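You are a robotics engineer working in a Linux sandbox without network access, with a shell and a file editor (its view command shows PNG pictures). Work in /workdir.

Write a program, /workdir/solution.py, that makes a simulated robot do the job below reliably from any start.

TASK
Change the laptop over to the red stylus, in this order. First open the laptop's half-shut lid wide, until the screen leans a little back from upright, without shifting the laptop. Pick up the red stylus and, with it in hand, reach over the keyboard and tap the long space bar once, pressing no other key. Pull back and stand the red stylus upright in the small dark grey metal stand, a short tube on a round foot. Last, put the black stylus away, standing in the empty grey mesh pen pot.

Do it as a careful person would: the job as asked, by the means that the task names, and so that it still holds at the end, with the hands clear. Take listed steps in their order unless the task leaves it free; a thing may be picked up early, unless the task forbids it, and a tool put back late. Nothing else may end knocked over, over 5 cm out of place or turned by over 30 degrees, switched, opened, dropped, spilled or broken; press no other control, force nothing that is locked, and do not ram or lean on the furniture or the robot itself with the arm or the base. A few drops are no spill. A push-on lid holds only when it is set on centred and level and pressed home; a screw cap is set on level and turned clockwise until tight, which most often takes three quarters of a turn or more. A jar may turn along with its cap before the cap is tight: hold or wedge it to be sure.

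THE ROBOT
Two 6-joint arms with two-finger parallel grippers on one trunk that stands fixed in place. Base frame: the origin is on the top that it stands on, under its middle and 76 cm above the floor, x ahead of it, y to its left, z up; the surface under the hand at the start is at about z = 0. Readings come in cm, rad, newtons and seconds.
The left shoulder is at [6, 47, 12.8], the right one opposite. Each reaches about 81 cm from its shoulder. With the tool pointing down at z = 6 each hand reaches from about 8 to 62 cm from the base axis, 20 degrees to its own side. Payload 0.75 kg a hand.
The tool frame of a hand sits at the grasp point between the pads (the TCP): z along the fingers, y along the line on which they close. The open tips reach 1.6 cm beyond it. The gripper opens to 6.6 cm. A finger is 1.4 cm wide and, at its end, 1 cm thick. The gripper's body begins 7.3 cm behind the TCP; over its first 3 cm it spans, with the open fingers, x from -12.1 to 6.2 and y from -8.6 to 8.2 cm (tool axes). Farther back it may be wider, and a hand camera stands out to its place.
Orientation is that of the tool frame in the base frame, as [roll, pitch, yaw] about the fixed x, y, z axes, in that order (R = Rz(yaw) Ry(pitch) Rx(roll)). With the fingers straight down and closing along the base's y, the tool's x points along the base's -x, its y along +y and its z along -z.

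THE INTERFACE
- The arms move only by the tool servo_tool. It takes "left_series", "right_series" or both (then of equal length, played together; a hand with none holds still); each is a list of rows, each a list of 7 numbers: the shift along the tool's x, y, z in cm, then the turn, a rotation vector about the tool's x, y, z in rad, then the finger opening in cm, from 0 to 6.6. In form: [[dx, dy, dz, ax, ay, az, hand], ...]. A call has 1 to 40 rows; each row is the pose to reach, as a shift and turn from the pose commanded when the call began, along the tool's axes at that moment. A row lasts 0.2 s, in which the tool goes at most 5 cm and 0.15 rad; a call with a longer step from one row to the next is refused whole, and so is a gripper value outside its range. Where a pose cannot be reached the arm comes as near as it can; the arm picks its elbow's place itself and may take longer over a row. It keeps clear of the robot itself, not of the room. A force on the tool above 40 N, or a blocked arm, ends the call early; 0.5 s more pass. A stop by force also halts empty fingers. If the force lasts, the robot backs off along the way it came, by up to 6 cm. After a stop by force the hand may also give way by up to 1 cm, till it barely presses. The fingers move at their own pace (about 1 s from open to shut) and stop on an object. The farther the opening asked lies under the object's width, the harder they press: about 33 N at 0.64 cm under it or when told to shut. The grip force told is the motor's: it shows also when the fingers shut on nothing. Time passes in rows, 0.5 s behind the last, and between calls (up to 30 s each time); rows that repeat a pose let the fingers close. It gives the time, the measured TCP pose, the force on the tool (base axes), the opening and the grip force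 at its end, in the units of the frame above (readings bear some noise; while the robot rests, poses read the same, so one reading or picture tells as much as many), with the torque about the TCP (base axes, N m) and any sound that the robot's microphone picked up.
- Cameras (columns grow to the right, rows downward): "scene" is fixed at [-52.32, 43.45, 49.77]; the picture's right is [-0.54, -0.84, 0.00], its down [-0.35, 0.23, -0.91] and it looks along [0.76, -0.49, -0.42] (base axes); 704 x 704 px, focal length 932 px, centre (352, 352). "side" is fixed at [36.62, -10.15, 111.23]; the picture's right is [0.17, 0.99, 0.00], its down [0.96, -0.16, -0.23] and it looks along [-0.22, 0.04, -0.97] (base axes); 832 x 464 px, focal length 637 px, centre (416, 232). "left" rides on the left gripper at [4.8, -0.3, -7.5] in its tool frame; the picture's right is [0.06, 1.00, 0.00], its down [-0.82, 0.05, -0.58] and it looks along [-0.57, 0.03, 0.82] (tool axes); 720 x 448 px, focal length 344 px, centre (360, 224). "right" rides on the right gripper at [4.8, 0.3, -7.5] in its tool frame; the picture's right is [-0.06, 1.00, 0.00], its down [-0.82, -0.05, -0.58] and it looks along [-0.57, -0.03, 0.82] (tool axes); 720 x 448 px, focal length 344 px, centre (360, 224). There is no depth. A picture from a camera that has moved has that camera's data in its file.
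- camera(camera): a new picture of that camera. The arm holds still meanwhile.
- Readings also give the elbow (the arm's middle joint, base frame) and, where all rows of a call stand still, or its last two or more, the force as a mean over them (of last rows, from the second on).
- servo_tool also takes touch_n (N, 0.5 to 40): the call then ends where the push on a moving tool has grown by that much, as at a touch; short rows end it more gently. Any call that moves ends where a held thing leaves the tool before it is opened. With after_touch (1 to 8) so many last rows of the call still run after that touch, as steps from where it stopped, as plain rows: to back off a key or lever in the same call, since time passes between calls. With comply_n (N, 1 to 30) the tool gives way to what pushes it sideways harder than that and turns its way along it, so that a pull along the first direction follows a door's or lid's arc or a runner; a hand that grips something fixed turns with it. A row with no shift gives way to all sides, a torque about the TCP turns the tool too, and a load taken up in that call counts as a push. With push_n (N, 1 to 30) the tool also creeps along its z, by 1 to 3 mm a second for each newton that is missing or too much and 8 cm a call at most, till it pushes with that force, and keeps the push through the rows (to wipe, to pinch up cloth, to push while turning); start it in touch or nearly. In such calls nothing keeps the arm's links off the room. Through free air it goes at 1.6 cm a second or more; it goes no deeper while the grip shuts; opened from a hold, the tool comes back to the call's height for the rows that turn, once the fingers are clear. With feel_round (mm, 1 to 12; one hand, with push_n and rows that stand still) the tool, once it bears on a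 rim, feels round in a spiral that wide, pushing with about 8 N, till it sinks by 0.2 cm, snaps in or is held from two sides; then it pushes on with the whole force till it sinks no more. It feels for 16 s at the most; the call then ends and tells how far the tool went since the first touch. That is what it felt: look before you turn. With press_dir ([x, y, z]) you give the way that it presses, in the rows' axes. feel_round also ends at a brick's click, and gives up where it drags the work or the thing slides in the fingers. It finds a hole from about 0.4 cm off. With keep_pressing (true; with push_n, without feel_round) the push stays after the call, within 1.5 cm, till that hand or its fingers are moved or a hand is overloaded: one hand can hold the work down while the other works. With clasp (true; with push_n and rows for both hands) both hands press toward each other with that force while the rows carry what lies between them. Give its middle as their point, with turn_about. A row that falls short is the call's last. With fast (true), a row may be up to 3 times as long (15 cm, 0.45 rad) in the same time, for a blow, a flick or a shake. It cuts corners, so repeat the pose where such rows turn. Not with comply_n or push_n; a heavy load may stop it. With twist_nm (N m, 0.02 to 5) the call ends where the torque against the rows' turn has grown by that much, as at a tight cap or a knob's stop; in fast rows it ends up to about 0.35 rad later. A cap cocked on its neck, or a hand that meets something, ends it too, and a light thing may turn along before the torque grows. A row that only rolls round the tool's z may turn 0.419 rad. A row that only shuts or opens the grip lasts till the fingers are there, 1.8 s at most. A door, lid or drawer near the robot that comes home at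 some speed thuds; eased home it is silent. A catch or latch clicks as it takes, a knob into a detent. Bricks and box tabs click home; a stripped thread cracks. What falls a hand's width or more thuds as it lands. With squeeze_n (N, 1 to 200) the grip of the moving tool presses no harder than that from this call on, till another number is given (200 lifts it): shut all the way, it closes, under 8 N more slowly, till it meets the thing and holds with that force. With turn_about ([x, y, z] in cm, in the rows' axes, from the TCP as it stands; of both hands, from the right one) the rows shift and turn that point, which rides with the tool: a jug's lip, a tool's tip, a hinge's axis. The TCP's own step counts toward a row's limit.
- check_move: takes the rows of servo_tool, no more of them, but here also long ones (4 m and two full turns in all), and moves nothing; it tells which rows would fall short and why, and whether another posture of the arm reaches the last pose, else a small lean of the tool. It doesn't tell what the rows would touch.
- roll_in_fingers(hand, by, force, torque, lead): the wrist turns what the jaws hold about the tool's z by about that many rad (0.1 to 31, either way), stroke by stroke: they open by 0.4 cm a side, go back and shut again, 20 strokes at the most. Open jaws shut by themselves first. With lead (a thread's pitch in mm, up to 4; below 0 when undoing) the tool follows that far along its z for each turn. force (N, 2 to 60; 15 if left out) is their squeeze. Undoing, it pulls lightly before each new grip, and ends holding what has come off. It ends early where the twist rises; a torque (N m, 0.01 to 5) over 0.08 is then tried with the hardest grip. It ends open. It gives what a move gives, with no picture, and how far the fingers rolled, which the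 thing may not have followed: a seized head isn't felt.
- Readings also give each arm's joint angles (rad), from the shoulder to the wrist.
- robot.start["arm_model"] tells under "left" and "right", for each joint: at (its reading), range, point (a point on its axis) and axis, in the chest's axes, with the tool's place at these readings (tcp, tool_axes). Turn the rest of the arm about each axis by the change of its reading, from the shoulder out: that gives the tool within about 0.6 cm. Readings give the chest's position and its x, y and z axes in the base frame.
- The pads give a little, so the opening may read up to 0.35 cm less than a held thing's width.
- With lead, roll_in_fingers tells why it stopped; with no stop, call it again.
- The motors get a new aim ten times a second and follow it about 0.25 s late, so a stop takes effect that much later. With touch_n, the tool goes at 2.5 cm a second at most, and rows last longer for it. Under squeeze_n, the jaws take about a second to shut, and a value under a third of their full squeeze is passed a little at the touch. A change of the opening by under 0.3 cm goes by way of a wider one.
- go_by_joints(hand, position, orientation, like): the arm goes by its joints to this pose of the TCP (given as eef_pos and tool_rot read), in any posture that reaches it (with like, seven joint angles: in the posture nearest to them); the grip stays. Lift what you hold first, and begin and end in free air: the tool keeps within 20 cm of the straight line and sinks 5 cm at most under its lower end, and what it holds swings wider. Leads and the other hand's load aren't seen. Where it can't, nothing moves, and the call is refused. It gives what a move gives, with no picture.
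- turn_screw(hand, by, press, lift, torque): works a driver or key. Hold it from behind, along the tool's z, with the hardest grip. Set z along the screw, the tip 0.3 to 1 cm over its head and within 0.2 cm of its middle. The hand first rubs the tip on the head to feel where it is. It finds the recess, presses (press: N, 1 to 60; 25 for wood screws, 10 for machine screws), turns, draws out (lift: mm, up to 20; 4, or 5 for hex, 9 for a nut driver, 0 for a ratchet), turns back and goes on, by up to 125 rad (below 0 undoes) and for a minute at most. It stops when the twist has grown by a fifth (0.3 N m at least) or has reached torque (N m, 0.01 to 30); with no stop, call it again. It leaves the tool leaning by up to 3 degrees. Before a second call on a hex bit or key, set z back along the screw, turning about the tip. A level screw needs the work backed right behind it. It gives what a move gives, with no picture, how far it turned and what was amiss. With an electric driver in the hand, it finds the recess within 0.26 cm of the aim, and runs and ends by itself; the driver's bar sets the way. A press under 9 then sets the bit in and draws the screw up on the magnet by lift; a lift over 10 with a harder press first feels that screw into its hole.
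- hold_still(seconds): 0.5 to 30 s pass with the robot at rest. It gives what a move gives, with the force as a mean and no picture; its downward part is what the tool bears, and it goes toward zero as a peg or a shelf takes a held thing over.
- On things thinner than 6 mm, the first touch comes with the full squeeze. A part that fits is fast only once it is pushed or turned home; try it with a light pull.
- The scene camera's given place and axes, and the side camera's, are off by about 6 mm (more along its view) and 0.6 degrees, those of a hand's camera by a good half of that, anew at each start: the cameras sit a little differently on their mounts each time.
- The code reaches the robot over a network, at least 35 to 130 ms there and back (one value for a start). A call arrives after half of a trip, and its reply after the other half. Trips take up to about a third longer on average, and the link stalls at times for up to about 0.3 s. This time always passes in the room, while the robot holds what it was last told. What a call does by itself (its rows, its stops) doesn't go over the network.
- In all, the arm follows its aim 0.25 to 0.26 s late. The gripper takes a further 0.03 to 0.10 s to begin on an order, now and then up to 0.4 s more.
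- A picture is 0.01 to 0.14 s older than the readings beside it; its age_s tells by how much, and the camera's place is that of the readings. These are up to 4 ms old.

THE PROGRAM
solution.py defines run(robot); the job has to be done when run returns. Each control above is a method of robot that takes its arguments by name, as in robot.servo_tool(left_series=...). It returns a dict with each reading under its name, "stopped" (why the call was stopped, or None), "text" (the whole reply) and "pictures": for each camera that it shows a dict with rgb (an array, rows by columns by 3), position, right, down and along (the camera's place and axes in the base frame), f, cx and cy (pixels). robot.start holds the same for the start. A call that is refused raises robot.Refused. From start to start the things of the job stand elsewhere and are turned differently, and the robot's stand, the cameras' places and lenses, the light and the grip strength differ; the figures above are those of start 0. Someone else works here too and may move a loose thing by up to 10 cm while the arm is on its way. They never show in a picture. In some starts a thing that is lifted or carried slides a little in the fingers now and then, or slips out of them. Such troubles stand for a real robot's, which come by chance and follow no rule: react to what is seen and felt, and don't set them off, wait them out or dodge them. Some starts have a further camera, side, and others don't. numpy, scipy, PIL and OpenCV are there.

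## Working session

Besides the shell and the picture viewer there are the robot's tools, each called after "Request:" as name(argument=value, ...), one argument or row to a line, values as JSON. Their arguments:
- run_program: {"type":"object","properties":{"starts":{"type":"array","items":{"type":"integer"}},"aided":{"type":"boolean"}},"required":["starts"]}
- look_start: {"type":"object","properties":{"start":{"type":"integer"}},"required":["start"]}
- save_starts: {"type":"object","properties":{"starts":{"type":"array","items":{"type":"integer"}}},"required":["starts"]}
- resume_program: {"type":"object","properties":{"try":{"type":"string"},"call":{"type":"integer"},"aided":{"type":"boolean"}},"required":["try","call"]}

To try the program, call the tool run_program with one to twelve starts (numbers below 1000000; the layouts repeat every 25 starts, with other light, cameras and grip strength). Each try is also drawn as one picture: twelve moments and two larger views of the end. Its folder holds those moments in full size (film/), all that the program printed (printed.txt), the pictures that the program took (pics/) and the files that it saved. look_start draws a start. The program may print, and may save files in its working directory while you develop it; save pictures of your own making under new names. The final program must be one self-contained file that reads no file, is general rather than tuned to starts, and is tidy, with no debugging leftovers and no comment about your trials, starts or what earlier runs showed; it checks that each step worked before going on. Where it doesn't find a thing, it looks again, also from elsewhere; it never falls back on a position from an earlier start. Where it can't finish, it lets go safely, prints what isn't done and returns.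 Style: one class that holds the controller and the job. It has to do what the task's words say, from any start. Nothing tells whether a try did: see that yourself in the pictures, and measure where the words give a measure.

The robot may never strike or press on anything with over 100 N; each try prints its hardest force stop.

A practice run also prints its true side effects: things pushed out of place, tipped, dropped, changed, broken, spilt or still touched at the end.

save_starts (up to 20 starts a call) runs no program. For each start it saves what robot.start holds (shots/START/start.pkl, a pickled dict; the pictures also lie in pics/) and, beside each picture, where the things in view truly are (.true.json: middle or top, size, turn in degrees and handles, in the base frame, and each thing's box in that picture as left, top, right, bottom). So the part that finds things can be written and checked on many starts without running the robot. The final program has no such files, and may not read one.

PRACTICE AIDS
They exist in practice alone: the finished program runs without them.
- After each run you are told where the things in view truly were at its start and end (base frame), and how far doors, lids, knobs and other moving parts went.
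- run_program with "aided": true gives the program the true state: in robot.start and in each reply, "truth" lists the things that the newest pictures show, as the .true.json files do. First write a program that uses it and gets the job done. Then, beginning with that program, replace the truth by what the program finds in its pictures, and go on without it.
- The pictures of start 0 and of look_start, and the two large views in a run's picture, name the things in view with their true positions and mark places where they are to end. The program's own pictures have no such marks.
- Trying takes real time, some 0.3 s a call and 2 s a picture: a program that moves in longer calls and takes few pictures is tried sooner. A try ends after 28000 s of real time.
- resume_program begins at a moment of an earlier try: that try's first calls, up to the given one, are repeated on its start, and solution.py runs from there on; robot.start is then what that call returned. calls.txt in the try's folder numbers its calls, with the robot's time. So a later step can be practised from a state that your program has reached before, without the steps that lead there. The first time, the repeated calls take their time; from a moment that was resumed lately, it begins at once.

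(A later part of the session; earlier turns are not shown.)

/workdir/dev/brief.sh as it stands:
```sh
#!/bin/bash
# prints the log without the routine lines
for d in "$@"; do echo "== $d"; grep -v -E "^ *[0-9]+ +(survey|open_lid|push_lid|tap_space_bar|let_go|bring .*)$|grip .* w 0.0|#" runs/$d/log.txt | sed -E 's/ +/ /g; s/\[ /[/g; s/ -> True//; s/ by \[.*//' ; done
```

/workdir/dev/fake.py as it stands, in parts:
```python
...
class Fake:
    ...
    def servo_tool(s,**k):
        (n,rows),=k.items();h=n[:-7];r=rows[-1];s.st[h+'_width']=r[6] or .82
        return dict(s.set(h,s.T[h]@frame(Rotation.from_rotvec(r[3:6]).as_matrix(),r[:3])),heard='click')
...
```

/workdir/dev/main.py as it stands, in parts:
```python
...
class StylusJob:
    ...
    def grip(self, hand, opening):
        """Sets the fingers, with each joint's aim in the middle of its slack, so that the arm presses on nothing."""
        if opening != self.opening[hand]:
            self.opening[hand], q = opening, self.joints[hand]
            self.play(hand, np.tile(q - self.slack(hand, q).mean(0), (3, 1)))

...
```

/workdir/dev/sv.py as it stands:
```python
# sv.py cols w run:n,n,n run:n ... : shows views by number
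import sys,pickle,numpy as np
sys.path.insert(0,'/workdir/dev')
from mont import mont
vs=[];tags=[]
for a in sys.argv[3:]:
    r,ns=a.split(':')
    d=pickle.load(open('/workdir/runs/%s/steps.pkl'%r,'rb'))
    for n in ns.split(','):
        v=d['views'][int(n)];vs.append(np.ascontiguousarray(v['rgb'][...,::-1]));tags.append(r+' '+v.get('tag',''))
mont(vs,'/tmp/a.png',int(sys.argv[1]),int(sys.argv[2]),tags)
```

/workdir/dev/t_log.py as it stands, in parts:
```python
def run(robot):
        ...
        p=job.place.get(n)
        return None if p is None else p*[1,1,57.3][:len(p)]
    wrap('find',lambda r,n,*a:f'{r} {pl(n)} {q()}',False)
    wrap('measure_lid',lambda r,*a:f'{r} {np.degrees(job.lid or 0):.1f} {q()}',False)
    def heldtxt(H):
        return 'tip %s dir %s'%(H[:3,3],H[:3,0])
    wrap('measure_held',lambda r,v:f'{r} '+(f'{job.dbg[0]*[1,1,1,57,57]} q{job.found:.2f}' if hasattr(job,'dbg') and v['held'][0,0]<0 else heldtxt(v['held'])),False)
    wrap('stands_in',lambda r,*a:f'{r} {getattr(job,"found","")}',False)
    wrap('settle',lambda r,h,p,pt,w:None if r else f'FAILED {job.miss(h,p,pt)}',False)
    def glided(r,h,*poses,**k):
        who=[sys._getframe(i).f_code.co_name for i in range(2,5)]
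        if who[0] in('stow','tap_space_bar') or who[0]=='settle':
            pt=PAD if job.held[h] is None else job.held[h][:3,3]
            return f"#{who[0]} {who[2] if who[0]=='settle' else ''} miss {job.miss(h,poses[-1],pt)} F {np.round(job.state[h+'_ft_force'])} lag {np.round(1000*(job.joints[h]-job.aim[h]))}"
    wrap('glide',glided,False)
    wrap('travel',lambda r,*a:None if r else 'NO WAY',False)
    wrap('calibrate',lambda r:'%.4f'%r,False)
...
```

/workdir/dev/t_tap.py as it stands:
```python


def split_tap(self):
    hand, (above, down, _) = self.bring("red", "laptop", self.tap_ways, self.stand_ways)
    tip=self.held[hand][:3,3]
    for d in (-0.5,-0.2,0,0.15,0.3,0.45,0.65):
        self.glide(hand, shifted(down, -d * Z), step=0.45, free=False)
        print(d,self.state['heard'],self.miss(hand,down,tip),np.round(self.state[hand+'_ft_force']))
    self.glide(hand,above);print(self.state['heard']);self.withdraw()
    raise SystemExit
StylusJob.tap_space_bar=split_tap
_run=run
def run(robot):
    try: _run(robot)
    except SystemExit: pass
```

Request:
run_program(
  starts=[54,65],
)

```text
start 54: the program crashed; ended at 154 s after 110 calls; force stops 0; side effects: none; picture: runs/017_start54/film.png
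truly, at the start (base frame, cm): laptop lid middle [42.2, 15.2, 7.8], turned to 35.0 degrees (shut 0.0, open 105.0); stylus middle [12.7, 7.7, 0.5], turned 65.0 degrees; space bar middle [39.5, 17.3, 1.1], slid to -0.0 (shut 0.0, open 0.1); stylus stand top [13.1, -4.5, 0.8], turned -174.0 degrees; stylus middle [23.8, 11.6, 0.5], turned -98.0 degrees; pens top [41.8, -23.3, 0.4], turned -50.0 degrees; mug middle [33.0, -41.0, 5.3], turned 115.0 degrees; coaster middle [33.8, -42.6, 0.3], turned -90.0 degrees; teaspoon middle [35.0, -50.5, 0.7], turned -6.0 degrees; trackpad middle [33.5, 14.4, 0.8], slid to -0.0 (shut 0.0, open 0.1); left alt key middle [39.0, 23.0, 1.1], slid to -0.0 (shut 0.0, open 0.1); fn key middle [38.8, 24.9, 1.1], slid to -0.0 (shut 0.0, open 0.1); left ctrl key middle [38.6, 27.3, 1.1], slid to -0.0 (shut 0.0, open 0.1); letter z key middle [40.9, 23.7, 1.1], slid to -0.0 (shut 0.0, open 0.1); letter x key middle [41.0, 21.8, 1.1], slid to -0.0 (shut 0.0, open 0.1); left shift key middle [40.6, 26.8, 1.1], slid to -0.0 (shut 0.0, open 0.1)
truly, at the end (base frame, cm): laptop lid middle [54.1, 16.2, 11.7], turned to 103.5 degrees (shut 0.0, open 105.0); stylus middle [12.7, 7.7, 0.5], turned 65.0 degrees; space bar middle [39.5, 17.3, 1.1], slid to -0.0 (shut 0.0, open 0.1); stylus stand top [13.1, -4.5, 0.8], turned -174.0 degrees; stylus middle [23.8, 11.6, 0.5], turned -98.0 degrees; pens top [41.8, -23.3, 0.4], turned -50.0 degrees; stylus stand middle [13.1, -4.5, 2.5], turned -174.0 degrees; trackpad middle [33.5, 14.4, 0.8], slid to -0.0 (shut 0.0, open 0.1); right alt key middle [40.0, 11.6, 1.1], slid to -0.0 (shut 0.0, open 0.1); menu key middle [40.1, 9.8, 1.1], slid to -0.0 (shut 0.0, open 0.1); right ctrl key middle [40.3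, 7.9, 1.1], slid to -0.0 (shut 0.0, open 0.1); laptop middle [40.0, 15.0, 0.7], turned -85.0 degrees; comma key middle [42.0, 10.4, 1.1], slid to -0.0 (shut 0.0, open 0.1); letter m key middle [41.9, 12.3, 1.1], slid to -0.0 (shut 0.0, open 0.1); full stop key middle [42.2, 8.5, 1.1], slid to -0.0 (shut 0.0, open 0.1); letter n key middle [41.7, 14.2, 1.1], slid to -0.0 (shut 0.0, open 0.1)
truly, parts that move: laptop lid turns from 0 (shut) to 105 (open) degrees: 35 at the start, 35 to 103.5 on the way, 103.5 at the end; space bar slides from 0 (shut) to 1 (open) mm: -0 at the start, -0 to -0 on the way, -0 at the end; trackpad slides from 0 (shut) to 1 (open) mm: -0 at the start, -0 to -0 on the way, -0 at the end; left alt key slides from 0 (shut) to 1 (open) mm: -0 at the start, -0 to -0 on the way, -0 at the end; fn key slides from 0 (shut) to 1 (open) mm: -0 at the start, -0 to -0 on the way, -0 at the end; left ctrl key slides from 0 (shut) to 1 (open) mm: -0 at the start, -0 to -0 on the way, -0 at the end; letter z key slides from 0 (shut) to 1 (open) mm: -0 at the start, -0 to -0 on the way, -0 at the end; letter x key slides from 0 (shut) to 1 (open) mm: -0 at the start, -0 to -0 on the way, -0 at the end
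Traceback (most recent call last):
  File "solution.py", line 1366, in run
    try: _run(robot)
         ~~~~^^^^^^^
  File "solution.py", line 1349, in run
    try: job.run()
         ~~~~~~~^^
  File "solution.py", line 1246, in run
    step()
    ~~~~^^
  File "solution.py", line 1286, in w
    try: r=fn(*a,**k)
           ~~^^^^^^^^
  File "solution.py", line 1356, in split_tap
    hand, (above, down, _) = self.bring("red", "laptop", self.tap_ways, self.stand_ways)
                             ~~~~~~~~~~^^^^^^^^^^^^^^^^^^^^^^^^^^^^^^^^^^^^^^^^^^^^^^^^^
  File "solution.py", line 1286, in w
    try: r=fn(*a,**k)
           ~~^^^^^^^^
  File "solution.py", line 1130, in bring
    hand = self.take(name, ways, *later)
  File "solution.py", line 1094, in take
    self.pick(name, uses)
    ~~~~~~~~~^^^^^^^^^^^^
  File "solution.py", line 1286, in w
    try: r=fn(*a,**k)
           ~~^^^^^^^^
  File "solution.py", line 1054, in pick
    if not self.settle(hand, self.table_paths(self.place[name], held)[2], PAD, (0.3, 0.3, 0.15), free=False):
           ~~~~~~~~~~~^^^^^^^^^^^^^^^^^^^^^^^^^^^^^^^^^^^^^^^^^^^^^^^^^^^^^^^^^^^^^^^^^^^^^^^^^^^^^^^^^^^^^^
  File "solution.py", line 1293, in w
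    m=post(r,*a,**k)
TypeError: run.<locals>.<lambda>() got an unexpected keyword argument 'free'

start 65: the program crashed; ended at 158 s after 110 calls; force stops 0; side effects: none; picture: runs/017_start65/film.png
truly, at the start (base frame, cm): laptop lid middle [42.2, 10.2, 7.8], turned to 35.0 degrees (shut 0.0, open 105.0); stylus middle [8.6, 6.5, 0.5], turned 72.0 degrees; space bar middle [39.5, 12.3, 1.1], slid to -0.0 (shut 0.0, open 0.1); stylus stand top [19.7, -8.1, 0.8], turned 145.0 degrees; stylus middle [8.9, 19.9, 0.5], turned -115.0 degrees; pens top [44.8, -18.9, 0.4], turned -140.0 degrees; mug middle [33.0, -46.0, 5.3], turned 115.0 degrees; coaster middle [33.8, -47.6, 0.3], turned -90.0 degrees; fn key middle [38.8, 19.9, 1.1], slid to -0.0 (shut 0.0, open 0.1); left ctrl key middle [38.6, 22.3, 1.1], slid to -0.0 (shut 0.0, open 0.1); left alt key middle [39.0, 18.0, 1.1], slid to -0.0 (shut 0.0, open 0.1); teaspoon middle [35.0, -55.5, 0.7], turned -6.0 degrees; trackpad middle [33.5, 9.4, 0.8], slid to -0.0 (shut 0.0, open 0.1); left shift key middle [40.6, 21.8, 1.1], slid to -0.0 (shut 0.0, open 0.1); letter z key middle [40.9, 18.7, 1.1], slid to -0.0 (shut 0.0, open 0.1); letter x key middle [41.0, 16.8, 1.1], slid to -0.0 (shut 0.0, open 0.1)
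truly, at the end (base frame, cm): laptop lid middle [54.3, 11.3, 11.6], turned to 104.5 degrees (shut 0.0, open 105.0); stylus middle [8.6, 6.5, 0.5], turned 72.0 degrees; space bar middle [39.5, 12.3, 1.1], slid to -0.0 (shut 0.0, open 0.1); stylus stand top [19.7, -8.1, 0.8], turned 145.0 degrees; stylus middle [8.9, 19.9, 0.5], turned -115.0 degrees; pens top [44.8, -18.9, 0.4], turned -140.0 degrees; stylus stand middle [19.7, -8.1, 2.5], turned 145.0 degrees; trackpad middle [33.5, 9.4, 0.8], slid to -0.0 (shut 0.0, open 0.1); mug middle [33.0, -46.0, 5.3], turned 115.0 degrees; right alt key middle [40.0, 6.6, 1.1], slid to -0.0 (shut 0.0, open 0.1); left alt key middle [39.0, 18.0, 1.1], slid to -0.0 (shut 0.0, open 0.1); laptop middle [40.0, 10.0, 0.7], turned -85.0 degrees; fn key middle [38.8, 19.9, 1.1], slid to -0.0 (shut 0.0, open 0.1); letter n key middle [41.7, 9.2, 1.1], slid to -0.0 (shut 0.0, open 0.1); letter b key middle [41.5, 11.1, 1.1], slid to -0.0 (shut 0.0, open 0.1); letter m key middle [41.9, 7.3, 1.1], slid to -0.0 (shut 0.0, open 0.1)
truly, parts that move: laptop lid turns from 0 (shut) to 105 (open) degrees: 35 at the start, 35 to 104.5 on the way, 104.5 at the end; space bar slides from 0 (shut) to 1 (open) mm: -0 at the start, -0 to -0 on the way, -0 at the end; fn key slides from 0 (shut) to 1 (open) mm: -0 at the start, -0 to -0 on the way, -0 at the end; left ctrl key slides from 0 (shut) to 1 (open) mm: -0 at the start, -0 to -0 on the way, -0 at the end; left alt key slides from 0 (shut) to 1 (open) mm: -0 at the start, -0 to -0 on the way, -0 at the end; trackpad slides from 0 (shut) to 1 (open) mm: -0 at the start, -0 to -0 on the way, -0 at the end; left shift key slides from 0 (shut) to 1 (open) mm: -0 at the start, -0 to -0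 on the way, -0 at the end; letter z key slides from 0 (shut) to 1 (open) mm: -0 at the start, -0 to -0 on the way, -0 at the end
Traceback (most recent call last):
  File "solution.py", line 1366, in run
    try: _run(robot)
         ~~~~^^^^^^^
  File "solution.py", line 1349, in run
    try: job.run()
         ~~~~~~~^^
  File "solution.py", line 1246, in run
    step()
    ~~~~^^
  File "solution.py", line 1286, in w
    try: r=fn(*a,**k)
           ~~^^^^^^^^
  File "solution.py", line 1356, in split_tap
    hand, (above, down, _) = self.bring("red", "laptop", self.tap_ways, self.stand_ways)
                             ~~~~~~~~~~^^^^^^^^^^^^^^^^^^^^^^^^^^^^^^^^^^^^^^^^^^^^^^^^^
  File "solution.py", line 1286, in w
    try: r=fn(*a,**k)
           ~~^^^^^^^^
  File "solution.py", line 1130, in bring
    hand = self.take(name, ways, *later)
  File "solution.py", line 1094, in take
    self.pick(name, uses)
    ~~~~~~~~~^^^^^^^^^^^^
  File "solution.py", line 1286, in w
    try: r=fn(*a,**k)
           ~~^^^^^^^^
  File "solution.py", line 1054, in pick
    if not self.settle(hand, self.table_paths(self.place[name], held)[2], PAD, (0.3, 0.3, 0.15), free=False):
           ~~~~~~~~~~~^^^^^^^^^^^^^^^^^^^^^^^^^^^^^^^^^^^^^^^^^^^^^^^^^^^^^^^^^^^^^^^^^^^^^^^^^^^^^^^^^^^^^^
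  File "solution.py", line 1293, in w
    m=post(r,*a,**k)
TypeError: run.<locals>.<lambda>() got an unexpected keyword argument 'free'
```

```bash
cd /workdir && sed -i "s/lambda r,h,p,pt,w:None/lambda r,h,p,pt,w,**k:None/" dev/t_log.py && ./build.sh dev/common.py dev/t_log.py dev/t_tap.py
```

```text
(no output)
```

Request:
run_program(
  starts=[54,65],
)

```text
start 54: the program ran to its end; ended at 180 s after 137 calls; force stops 0; side effects: spare stylus is still touched; picture: runs/018_start54/film.png
truly, at the start (base frame, cm): laptop lid middle [42.2, 15.2, 7.8], turned to 35.0 degrees (shut 0.0, open 105.0); stylus middle [12.7, 7.7, 0.5], turned 65.0 degrees; space bar middle [39.5, 17.3, 1.1], slid to -0.0 (shut 0.0, open 0.1); stylus stand top [13.1, -4.5, 0.8], turned -174.0 degrees; stylus middle [23.8, 11.6, 0.5], turned -98.0 degrees; pens top [41.8, -23.3, 0.4], turned -50.0 degrees; mug middle [33.0, -41.0, 5.3], turned 115.0 degrees; coaster middle [33.8, -42.6, 0.3], turned -90.0 degrees; teaspoon middle [35.0, -50.5, 0.7], turned -6.0 degrees; trackpad middle [33.5, 14.4, 0.8], slid to -0.0 (shut 0.0, open 0.1); left alt key middle [39.0, 23.0, 1.1], slid to -0.0 (shut 0.0, open 0.1); fn key middle [38.8, 24.9, 1.1], slid to -0.0 (shut 0.0, open 0.1); left ctrl key middle [38.6, 27.3, 1.1], slid to -0.0 (shut 0.0, open 0.1); letter z key middle [40.9, 23.7, 1.1], slid to -0.0 (shut 0.0, open 0.1); letter x key middle [41.0, 21.8, 1.1], slid to -0.0 (shut 0.0, open 0.1); left shift key middle [40.6, 26.8, 1.1], slid to -0.0 (shut 0.0, open 0.1)
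truly, at the end (base frame, cm): laptop lid middle [54.1, 16.2, 11.7], turned to 103.2 degrees (shut 0.0, open 105.0); stylus middle [39.5, 16.4, 10.7], turned -78.0 degrees; space bar middle [39.5, 17.3, 1.1], slid to -0.0 (shut 0.0, open 0.1); stylus stand top [13.1, -4.5, 0.8], turned -174.0 degrees; stylus middle [23.8, 11.6, 0.5], turned -98.0 degrees; pens top [41.8, -23.3, 0.4], turned -50.0 degrees; letter v key middle [41.4, 18.0, 1.1], slid to -0.0 (shut 0.0, open 0.1); letter b key middle [41.5, 16.1, 1.1], slid to -0.0 (shut 0.0, open 0.1); letter c key middle [41.2, 19.9, 1.1], slid to -0.0 (shut 0.0, open 0.1); letter g key middle [43.4, 17.2, 1.2], slid to -0.0 (shut 0.0, open 0.1); letter n key middle [41.7, 14.2, 1.1], slid to -0.0 (shut 0.0, open 0.1); letter f key middle [43.2, 19.1, 1.2], slid to -0.0 (shut 0.0, open 0.1); laptop middle [40.0, 15.0, 0.7], turned -85.0 degrees; letter x key middle [41.0, 21.8, 1.1], slid to -0.0 (shut 0.0, open 0.1); letter h key middle [43.5, 15.3, 1.2], slid to -0.0 (shut 0.0, open 0.1); letter d key middle [43.0, 21.0, 1.2], slid to -0.0 (shut 0.0, open 0.1)
truly, parts that move: laptop lid turns from 0 (shut) to 105 (open) degrees: 35 at the start, 35 to 103.2 on the way, 103.2 at the end; space bar slides from 0 (shut) to 1 (open) mm: -0 at the start, -0 to 1.1 on the way, -0 at the end; trackpad slides from 0 (shut) to 1 (open) mm: -0 at the start, -0 to -0 on the way, -0 at the end; left alt key slides from 0 (shut) to 1 (open) mm: -0 at the start, -0 to -0 on the way, -0 at the end; fn key slides from 0 (shut) to 1 (open) mm: -0 at the start, -0 to -0 on the way, -0 at the end; left ctrl key slides from 0 (shut) to 1 (open) mm: -0 at the start, -0 to -0 on the way, -0 at the end; letter z key slides from 0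 (shut) to 1 (open) mm: -0 at the start, -0 to -0 on the way, -0 at the end; letter x key slides from 0 (shut) to 1 (open) mm: -0 at the start, -0 to -0 on the way, -0 at the end
-0.5  [-0.09 -0.09 -0.5 ] [ 1. -0.  5.]
-0.2  [-0.11  0.06 -0.24] [4. 0. 5.]
0  [ 0.05 -0.02  0.05] [-1. -1.  3.]
0.15  [-0.08 -0.14  0.09] [-2. -0.  3.]
0.3  [-0.08  0.02  0.23] [2. 2. 5.]
0.45 click [-0.04  0.    0.3 ] [-3.  2.  5.]
0.65  [-0.12  0.11  0.34] [-6.  2.  8.]

start 65: the program ran to its end; ended at 192 s after 139 calls; force stops 0; side effects: spare stylus is still touched; picture: runs/018_start65/film.png
truly, at the start (base frame, cm): laptop lid middle [42.2, 10.2, 7.8], turned to 35.0 degrees (shut 0.0, open 105.0); stylus middle [8.6, 6.5, 0.5], turned 72.0 degrees; space bar middle [39.5, 12.3, 1.1], slid to -0.0 (shut 0.0, open 0.1); stylus stand top [19.7, -8.1, 0.8], turned 145.0 degrees; stylus middle [8.9, 19.9, 0.5], turned -115.0 degrees; pens top [44.8, -18.9, 0.4], turned -140.0 degrees; mug middle [33.0, -46.0, 5.3], turned 115.0 degrees; coaster middle [33.8, -47.6, 0.3], turned -90.0 degrees; fn key middle [38.8, 19.9, 1.1], slid to -0.0 (shut 0.0, open 0.1); left ctrl key middle [38.6, 22.3, 1.1], slid to -0.0 (shut 0.0, open 0.1); left alt key middle [39.0, 18.0, 1.1], slid to -0.0 (shut 0.0, open 0.1); teaspoon middle [35.0, -55.5, 0.7], turned -6.0 degrees; trackpad middle [33.5, 9.4, 0.8], slid to -0.0 (shut 0.0, open 0.1); left shift key middle [40.6, 21.8, 1.1], slid to -0.0 (shut 0.0, open 0.1); letter z key middle [40.9, 18.7, 1.1], slid to -0.0 (shut 0.0, open 0.1); letter x key middle [41.0, 16.8, 1.1], slid to -0.0 (shut 0.0, open 0.1)
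truly, at the end (base frame, cm): laptop lid middle [54.3, 11.3, 11.6], turned to 104.5 degrees (shut 0.0, open 105.0); stylus middle [39.8, 11.6, 10.8], turned -78.0 degrees; space bar middle [39.5, 12.3, 1.1], slid to -0.0 (shut 0.0, open 0.1); stylus stand top [19.7, -8.1, 0.8], turned 145.0 degrees; stylus middle [8.9, 19.9, 0.5], turned -115.0 degrees; pens top [44.8, -18.9, 0.4], turned -140.0 degrees; letter v key middle [41.4, 13.0, 1.1], slid to -0.0 (shut 0.0, open 0.1); letter b key middle [41.5, 11.1, 1.1], slid to -0.0 (shut 0.0, open 0.1); letter c key middle [41.2, 14.9, 1.1], slid to -0.0 (shut 0.0, open 0.1); letter g key middle [43.4, 12.2, 1.2], slid to -0.0 (shut 0.0, open 0.1); letter f key middle [43.2, 14.1, 1.2], slid to -0.0 (shut 0.0, open 0.1); letter n key middle [41.7, 9.2, 1.1], slid to -0.0 (shut 0.0, open 0.1); letter x key middle [41.0, 16.8, 1.1], slid to -0.0 (shut 0.0, open 0.1); laptop middle [40.0, 10.0, 0.7], turned -85.0 degrees; letter h key middle [43.5, 10.3, 1.2], slid to -0.0 (shut 0.0, open 0.1); letter d key middle [43.0, 16.0, 1.2], slid to -0.0 (shut 0.0, open 0.1)
truly, parts that move: laptop lid turns from 0 (shut) to 105 (open) degrees: 35 at the start, 35 to 104.5 on the way, 104.5 at the end; space bar slides from 0 (shut) to 1 (open) mm: -0 at the start, -0 to 1.1 on the way, -0 at the end; fn key slides from 0 (shut) to 1 (open) mm: -0 at the start, -0 to -0 on the way, -0 at the end; left ctrl key slides from 0 (shut) to 1 (open) mm: -0 at the start, -0 to -0 on the way, -0 at the end; left alt key slides from 0 (shut) to 1 (open) mm: -0 at the start, -0 to -0 on the way, -0 at the end; trackpad slides from 0 (shut) to 1 (open) mm: -0 at the start, -0 to -0 on the way, -0 at the end; left shift key slides from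 0 (shut) to 1 (open) mm: -0 at the start, -0 to -0 on the way, -0 at the end; letter z key slides from 0 (shut) to 1 (open) mm: -0 at the start, -0 to -0 on the way, -0 at the end
-0.5  [-0.01  0.16 -0.47] [ 1. -0.  4.]
-0.2  [-0.08  0.05 -0.19] [ 1. -2.  4.]
0  [-0.03 -0.18  0.02] [ 1. -2.  5.]
0.15 click [ 0.14 -0.06  0.18] [-0.  1.  4.]
0.3 click [0.13 0.05 0.23] [-2.  3.  6.]
0.45  [0.1  0.12 0.25] [-8.  6.  8.]
0.65  [0.05 0.25 0.28] [1. 2. 9.]
```

```bash
cd /workdir && tail -16 runs/018_start65/calls.txt; cat > solution.py <<'EOF'
import numpy as np
from scipy.spatial.transform import Rotation
def run(robot):
    s=robot.start
    h='left' if s['left_width']<2 else 'right'
    R=Rotation.from_euler('xyz',s[h+'_tool_rot']).as_matrix()
    print(h,s[h+'_eef_pos'])
    def rows(zs): return {h+'_series':[list(R.T@[0,0,z])+[0,0,0,0] for z in zs]}
    r=robot.servo_tool(**rows([-.5,-1,-1.3,-1.3,0,1.5,1.5,0,-.5,-1,-1.3,-1.3,0,1.5,1.5]))
    print(repr(r.get('heard')));print(r['text'])
EOF
```

```text
124 176.3 s servo_tool
125 177.7 s servo_tool
126 178.8 s hold_still
127 178.9 s camera
128 180.6 s servo_tool
129 181.6 s servo_tool
130 182.4 s servo_tool
131 183.8 s servo_tool
132 184.7 s servo_tool
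133 185.7 s servo_tool
134 186.7 s servo_tool
135 187.6 s servo_tool
136 188.4 s servo_tool
137 189.2 s servo_tool
138 190.4 s servo_tool
139 191.4 s servo_tool
```

```bash
cd /workdir; cat build.sh; wc -l src/*.py; cat solution.py | tail -40
```

```text
#!/bin/bash
cd /workdir; cat src/*.py > dev/main.py; cat dev/main.py $@ > solution.py; python3 -c "import ast;ast.parse(open('solution.py').read())"
  181 src/00_head.py
  272 src/10_kin.py
  168 src/20_cal.py
  327 src/30_things.py
  309 src/40_job.py
 1257 total
import numpy as np
from scipy.spatial.transform import Rotation
def run(robot):
    s=robot.start
    h='left' if s['left_width']<2 else 'right'
    R=Rotation.from_euler('xyz',s[h+'_tool_rot']).as_matrix()
    print(h,s[h+'_eef_pos'])
    def rows(zs): return {h+'_series':[list(R.T@[0,0,z])+[0,0,0,0] for z in zs]}
    r=robot.servo_tool(**rows([-.5,-1,-1.3,-1.3,0,1.5,1.5,0,-.5,-1,-1.3,-1.3,0,1.5,1.5]))
    print(repr(r.get('heard')));print(r['text'])
```

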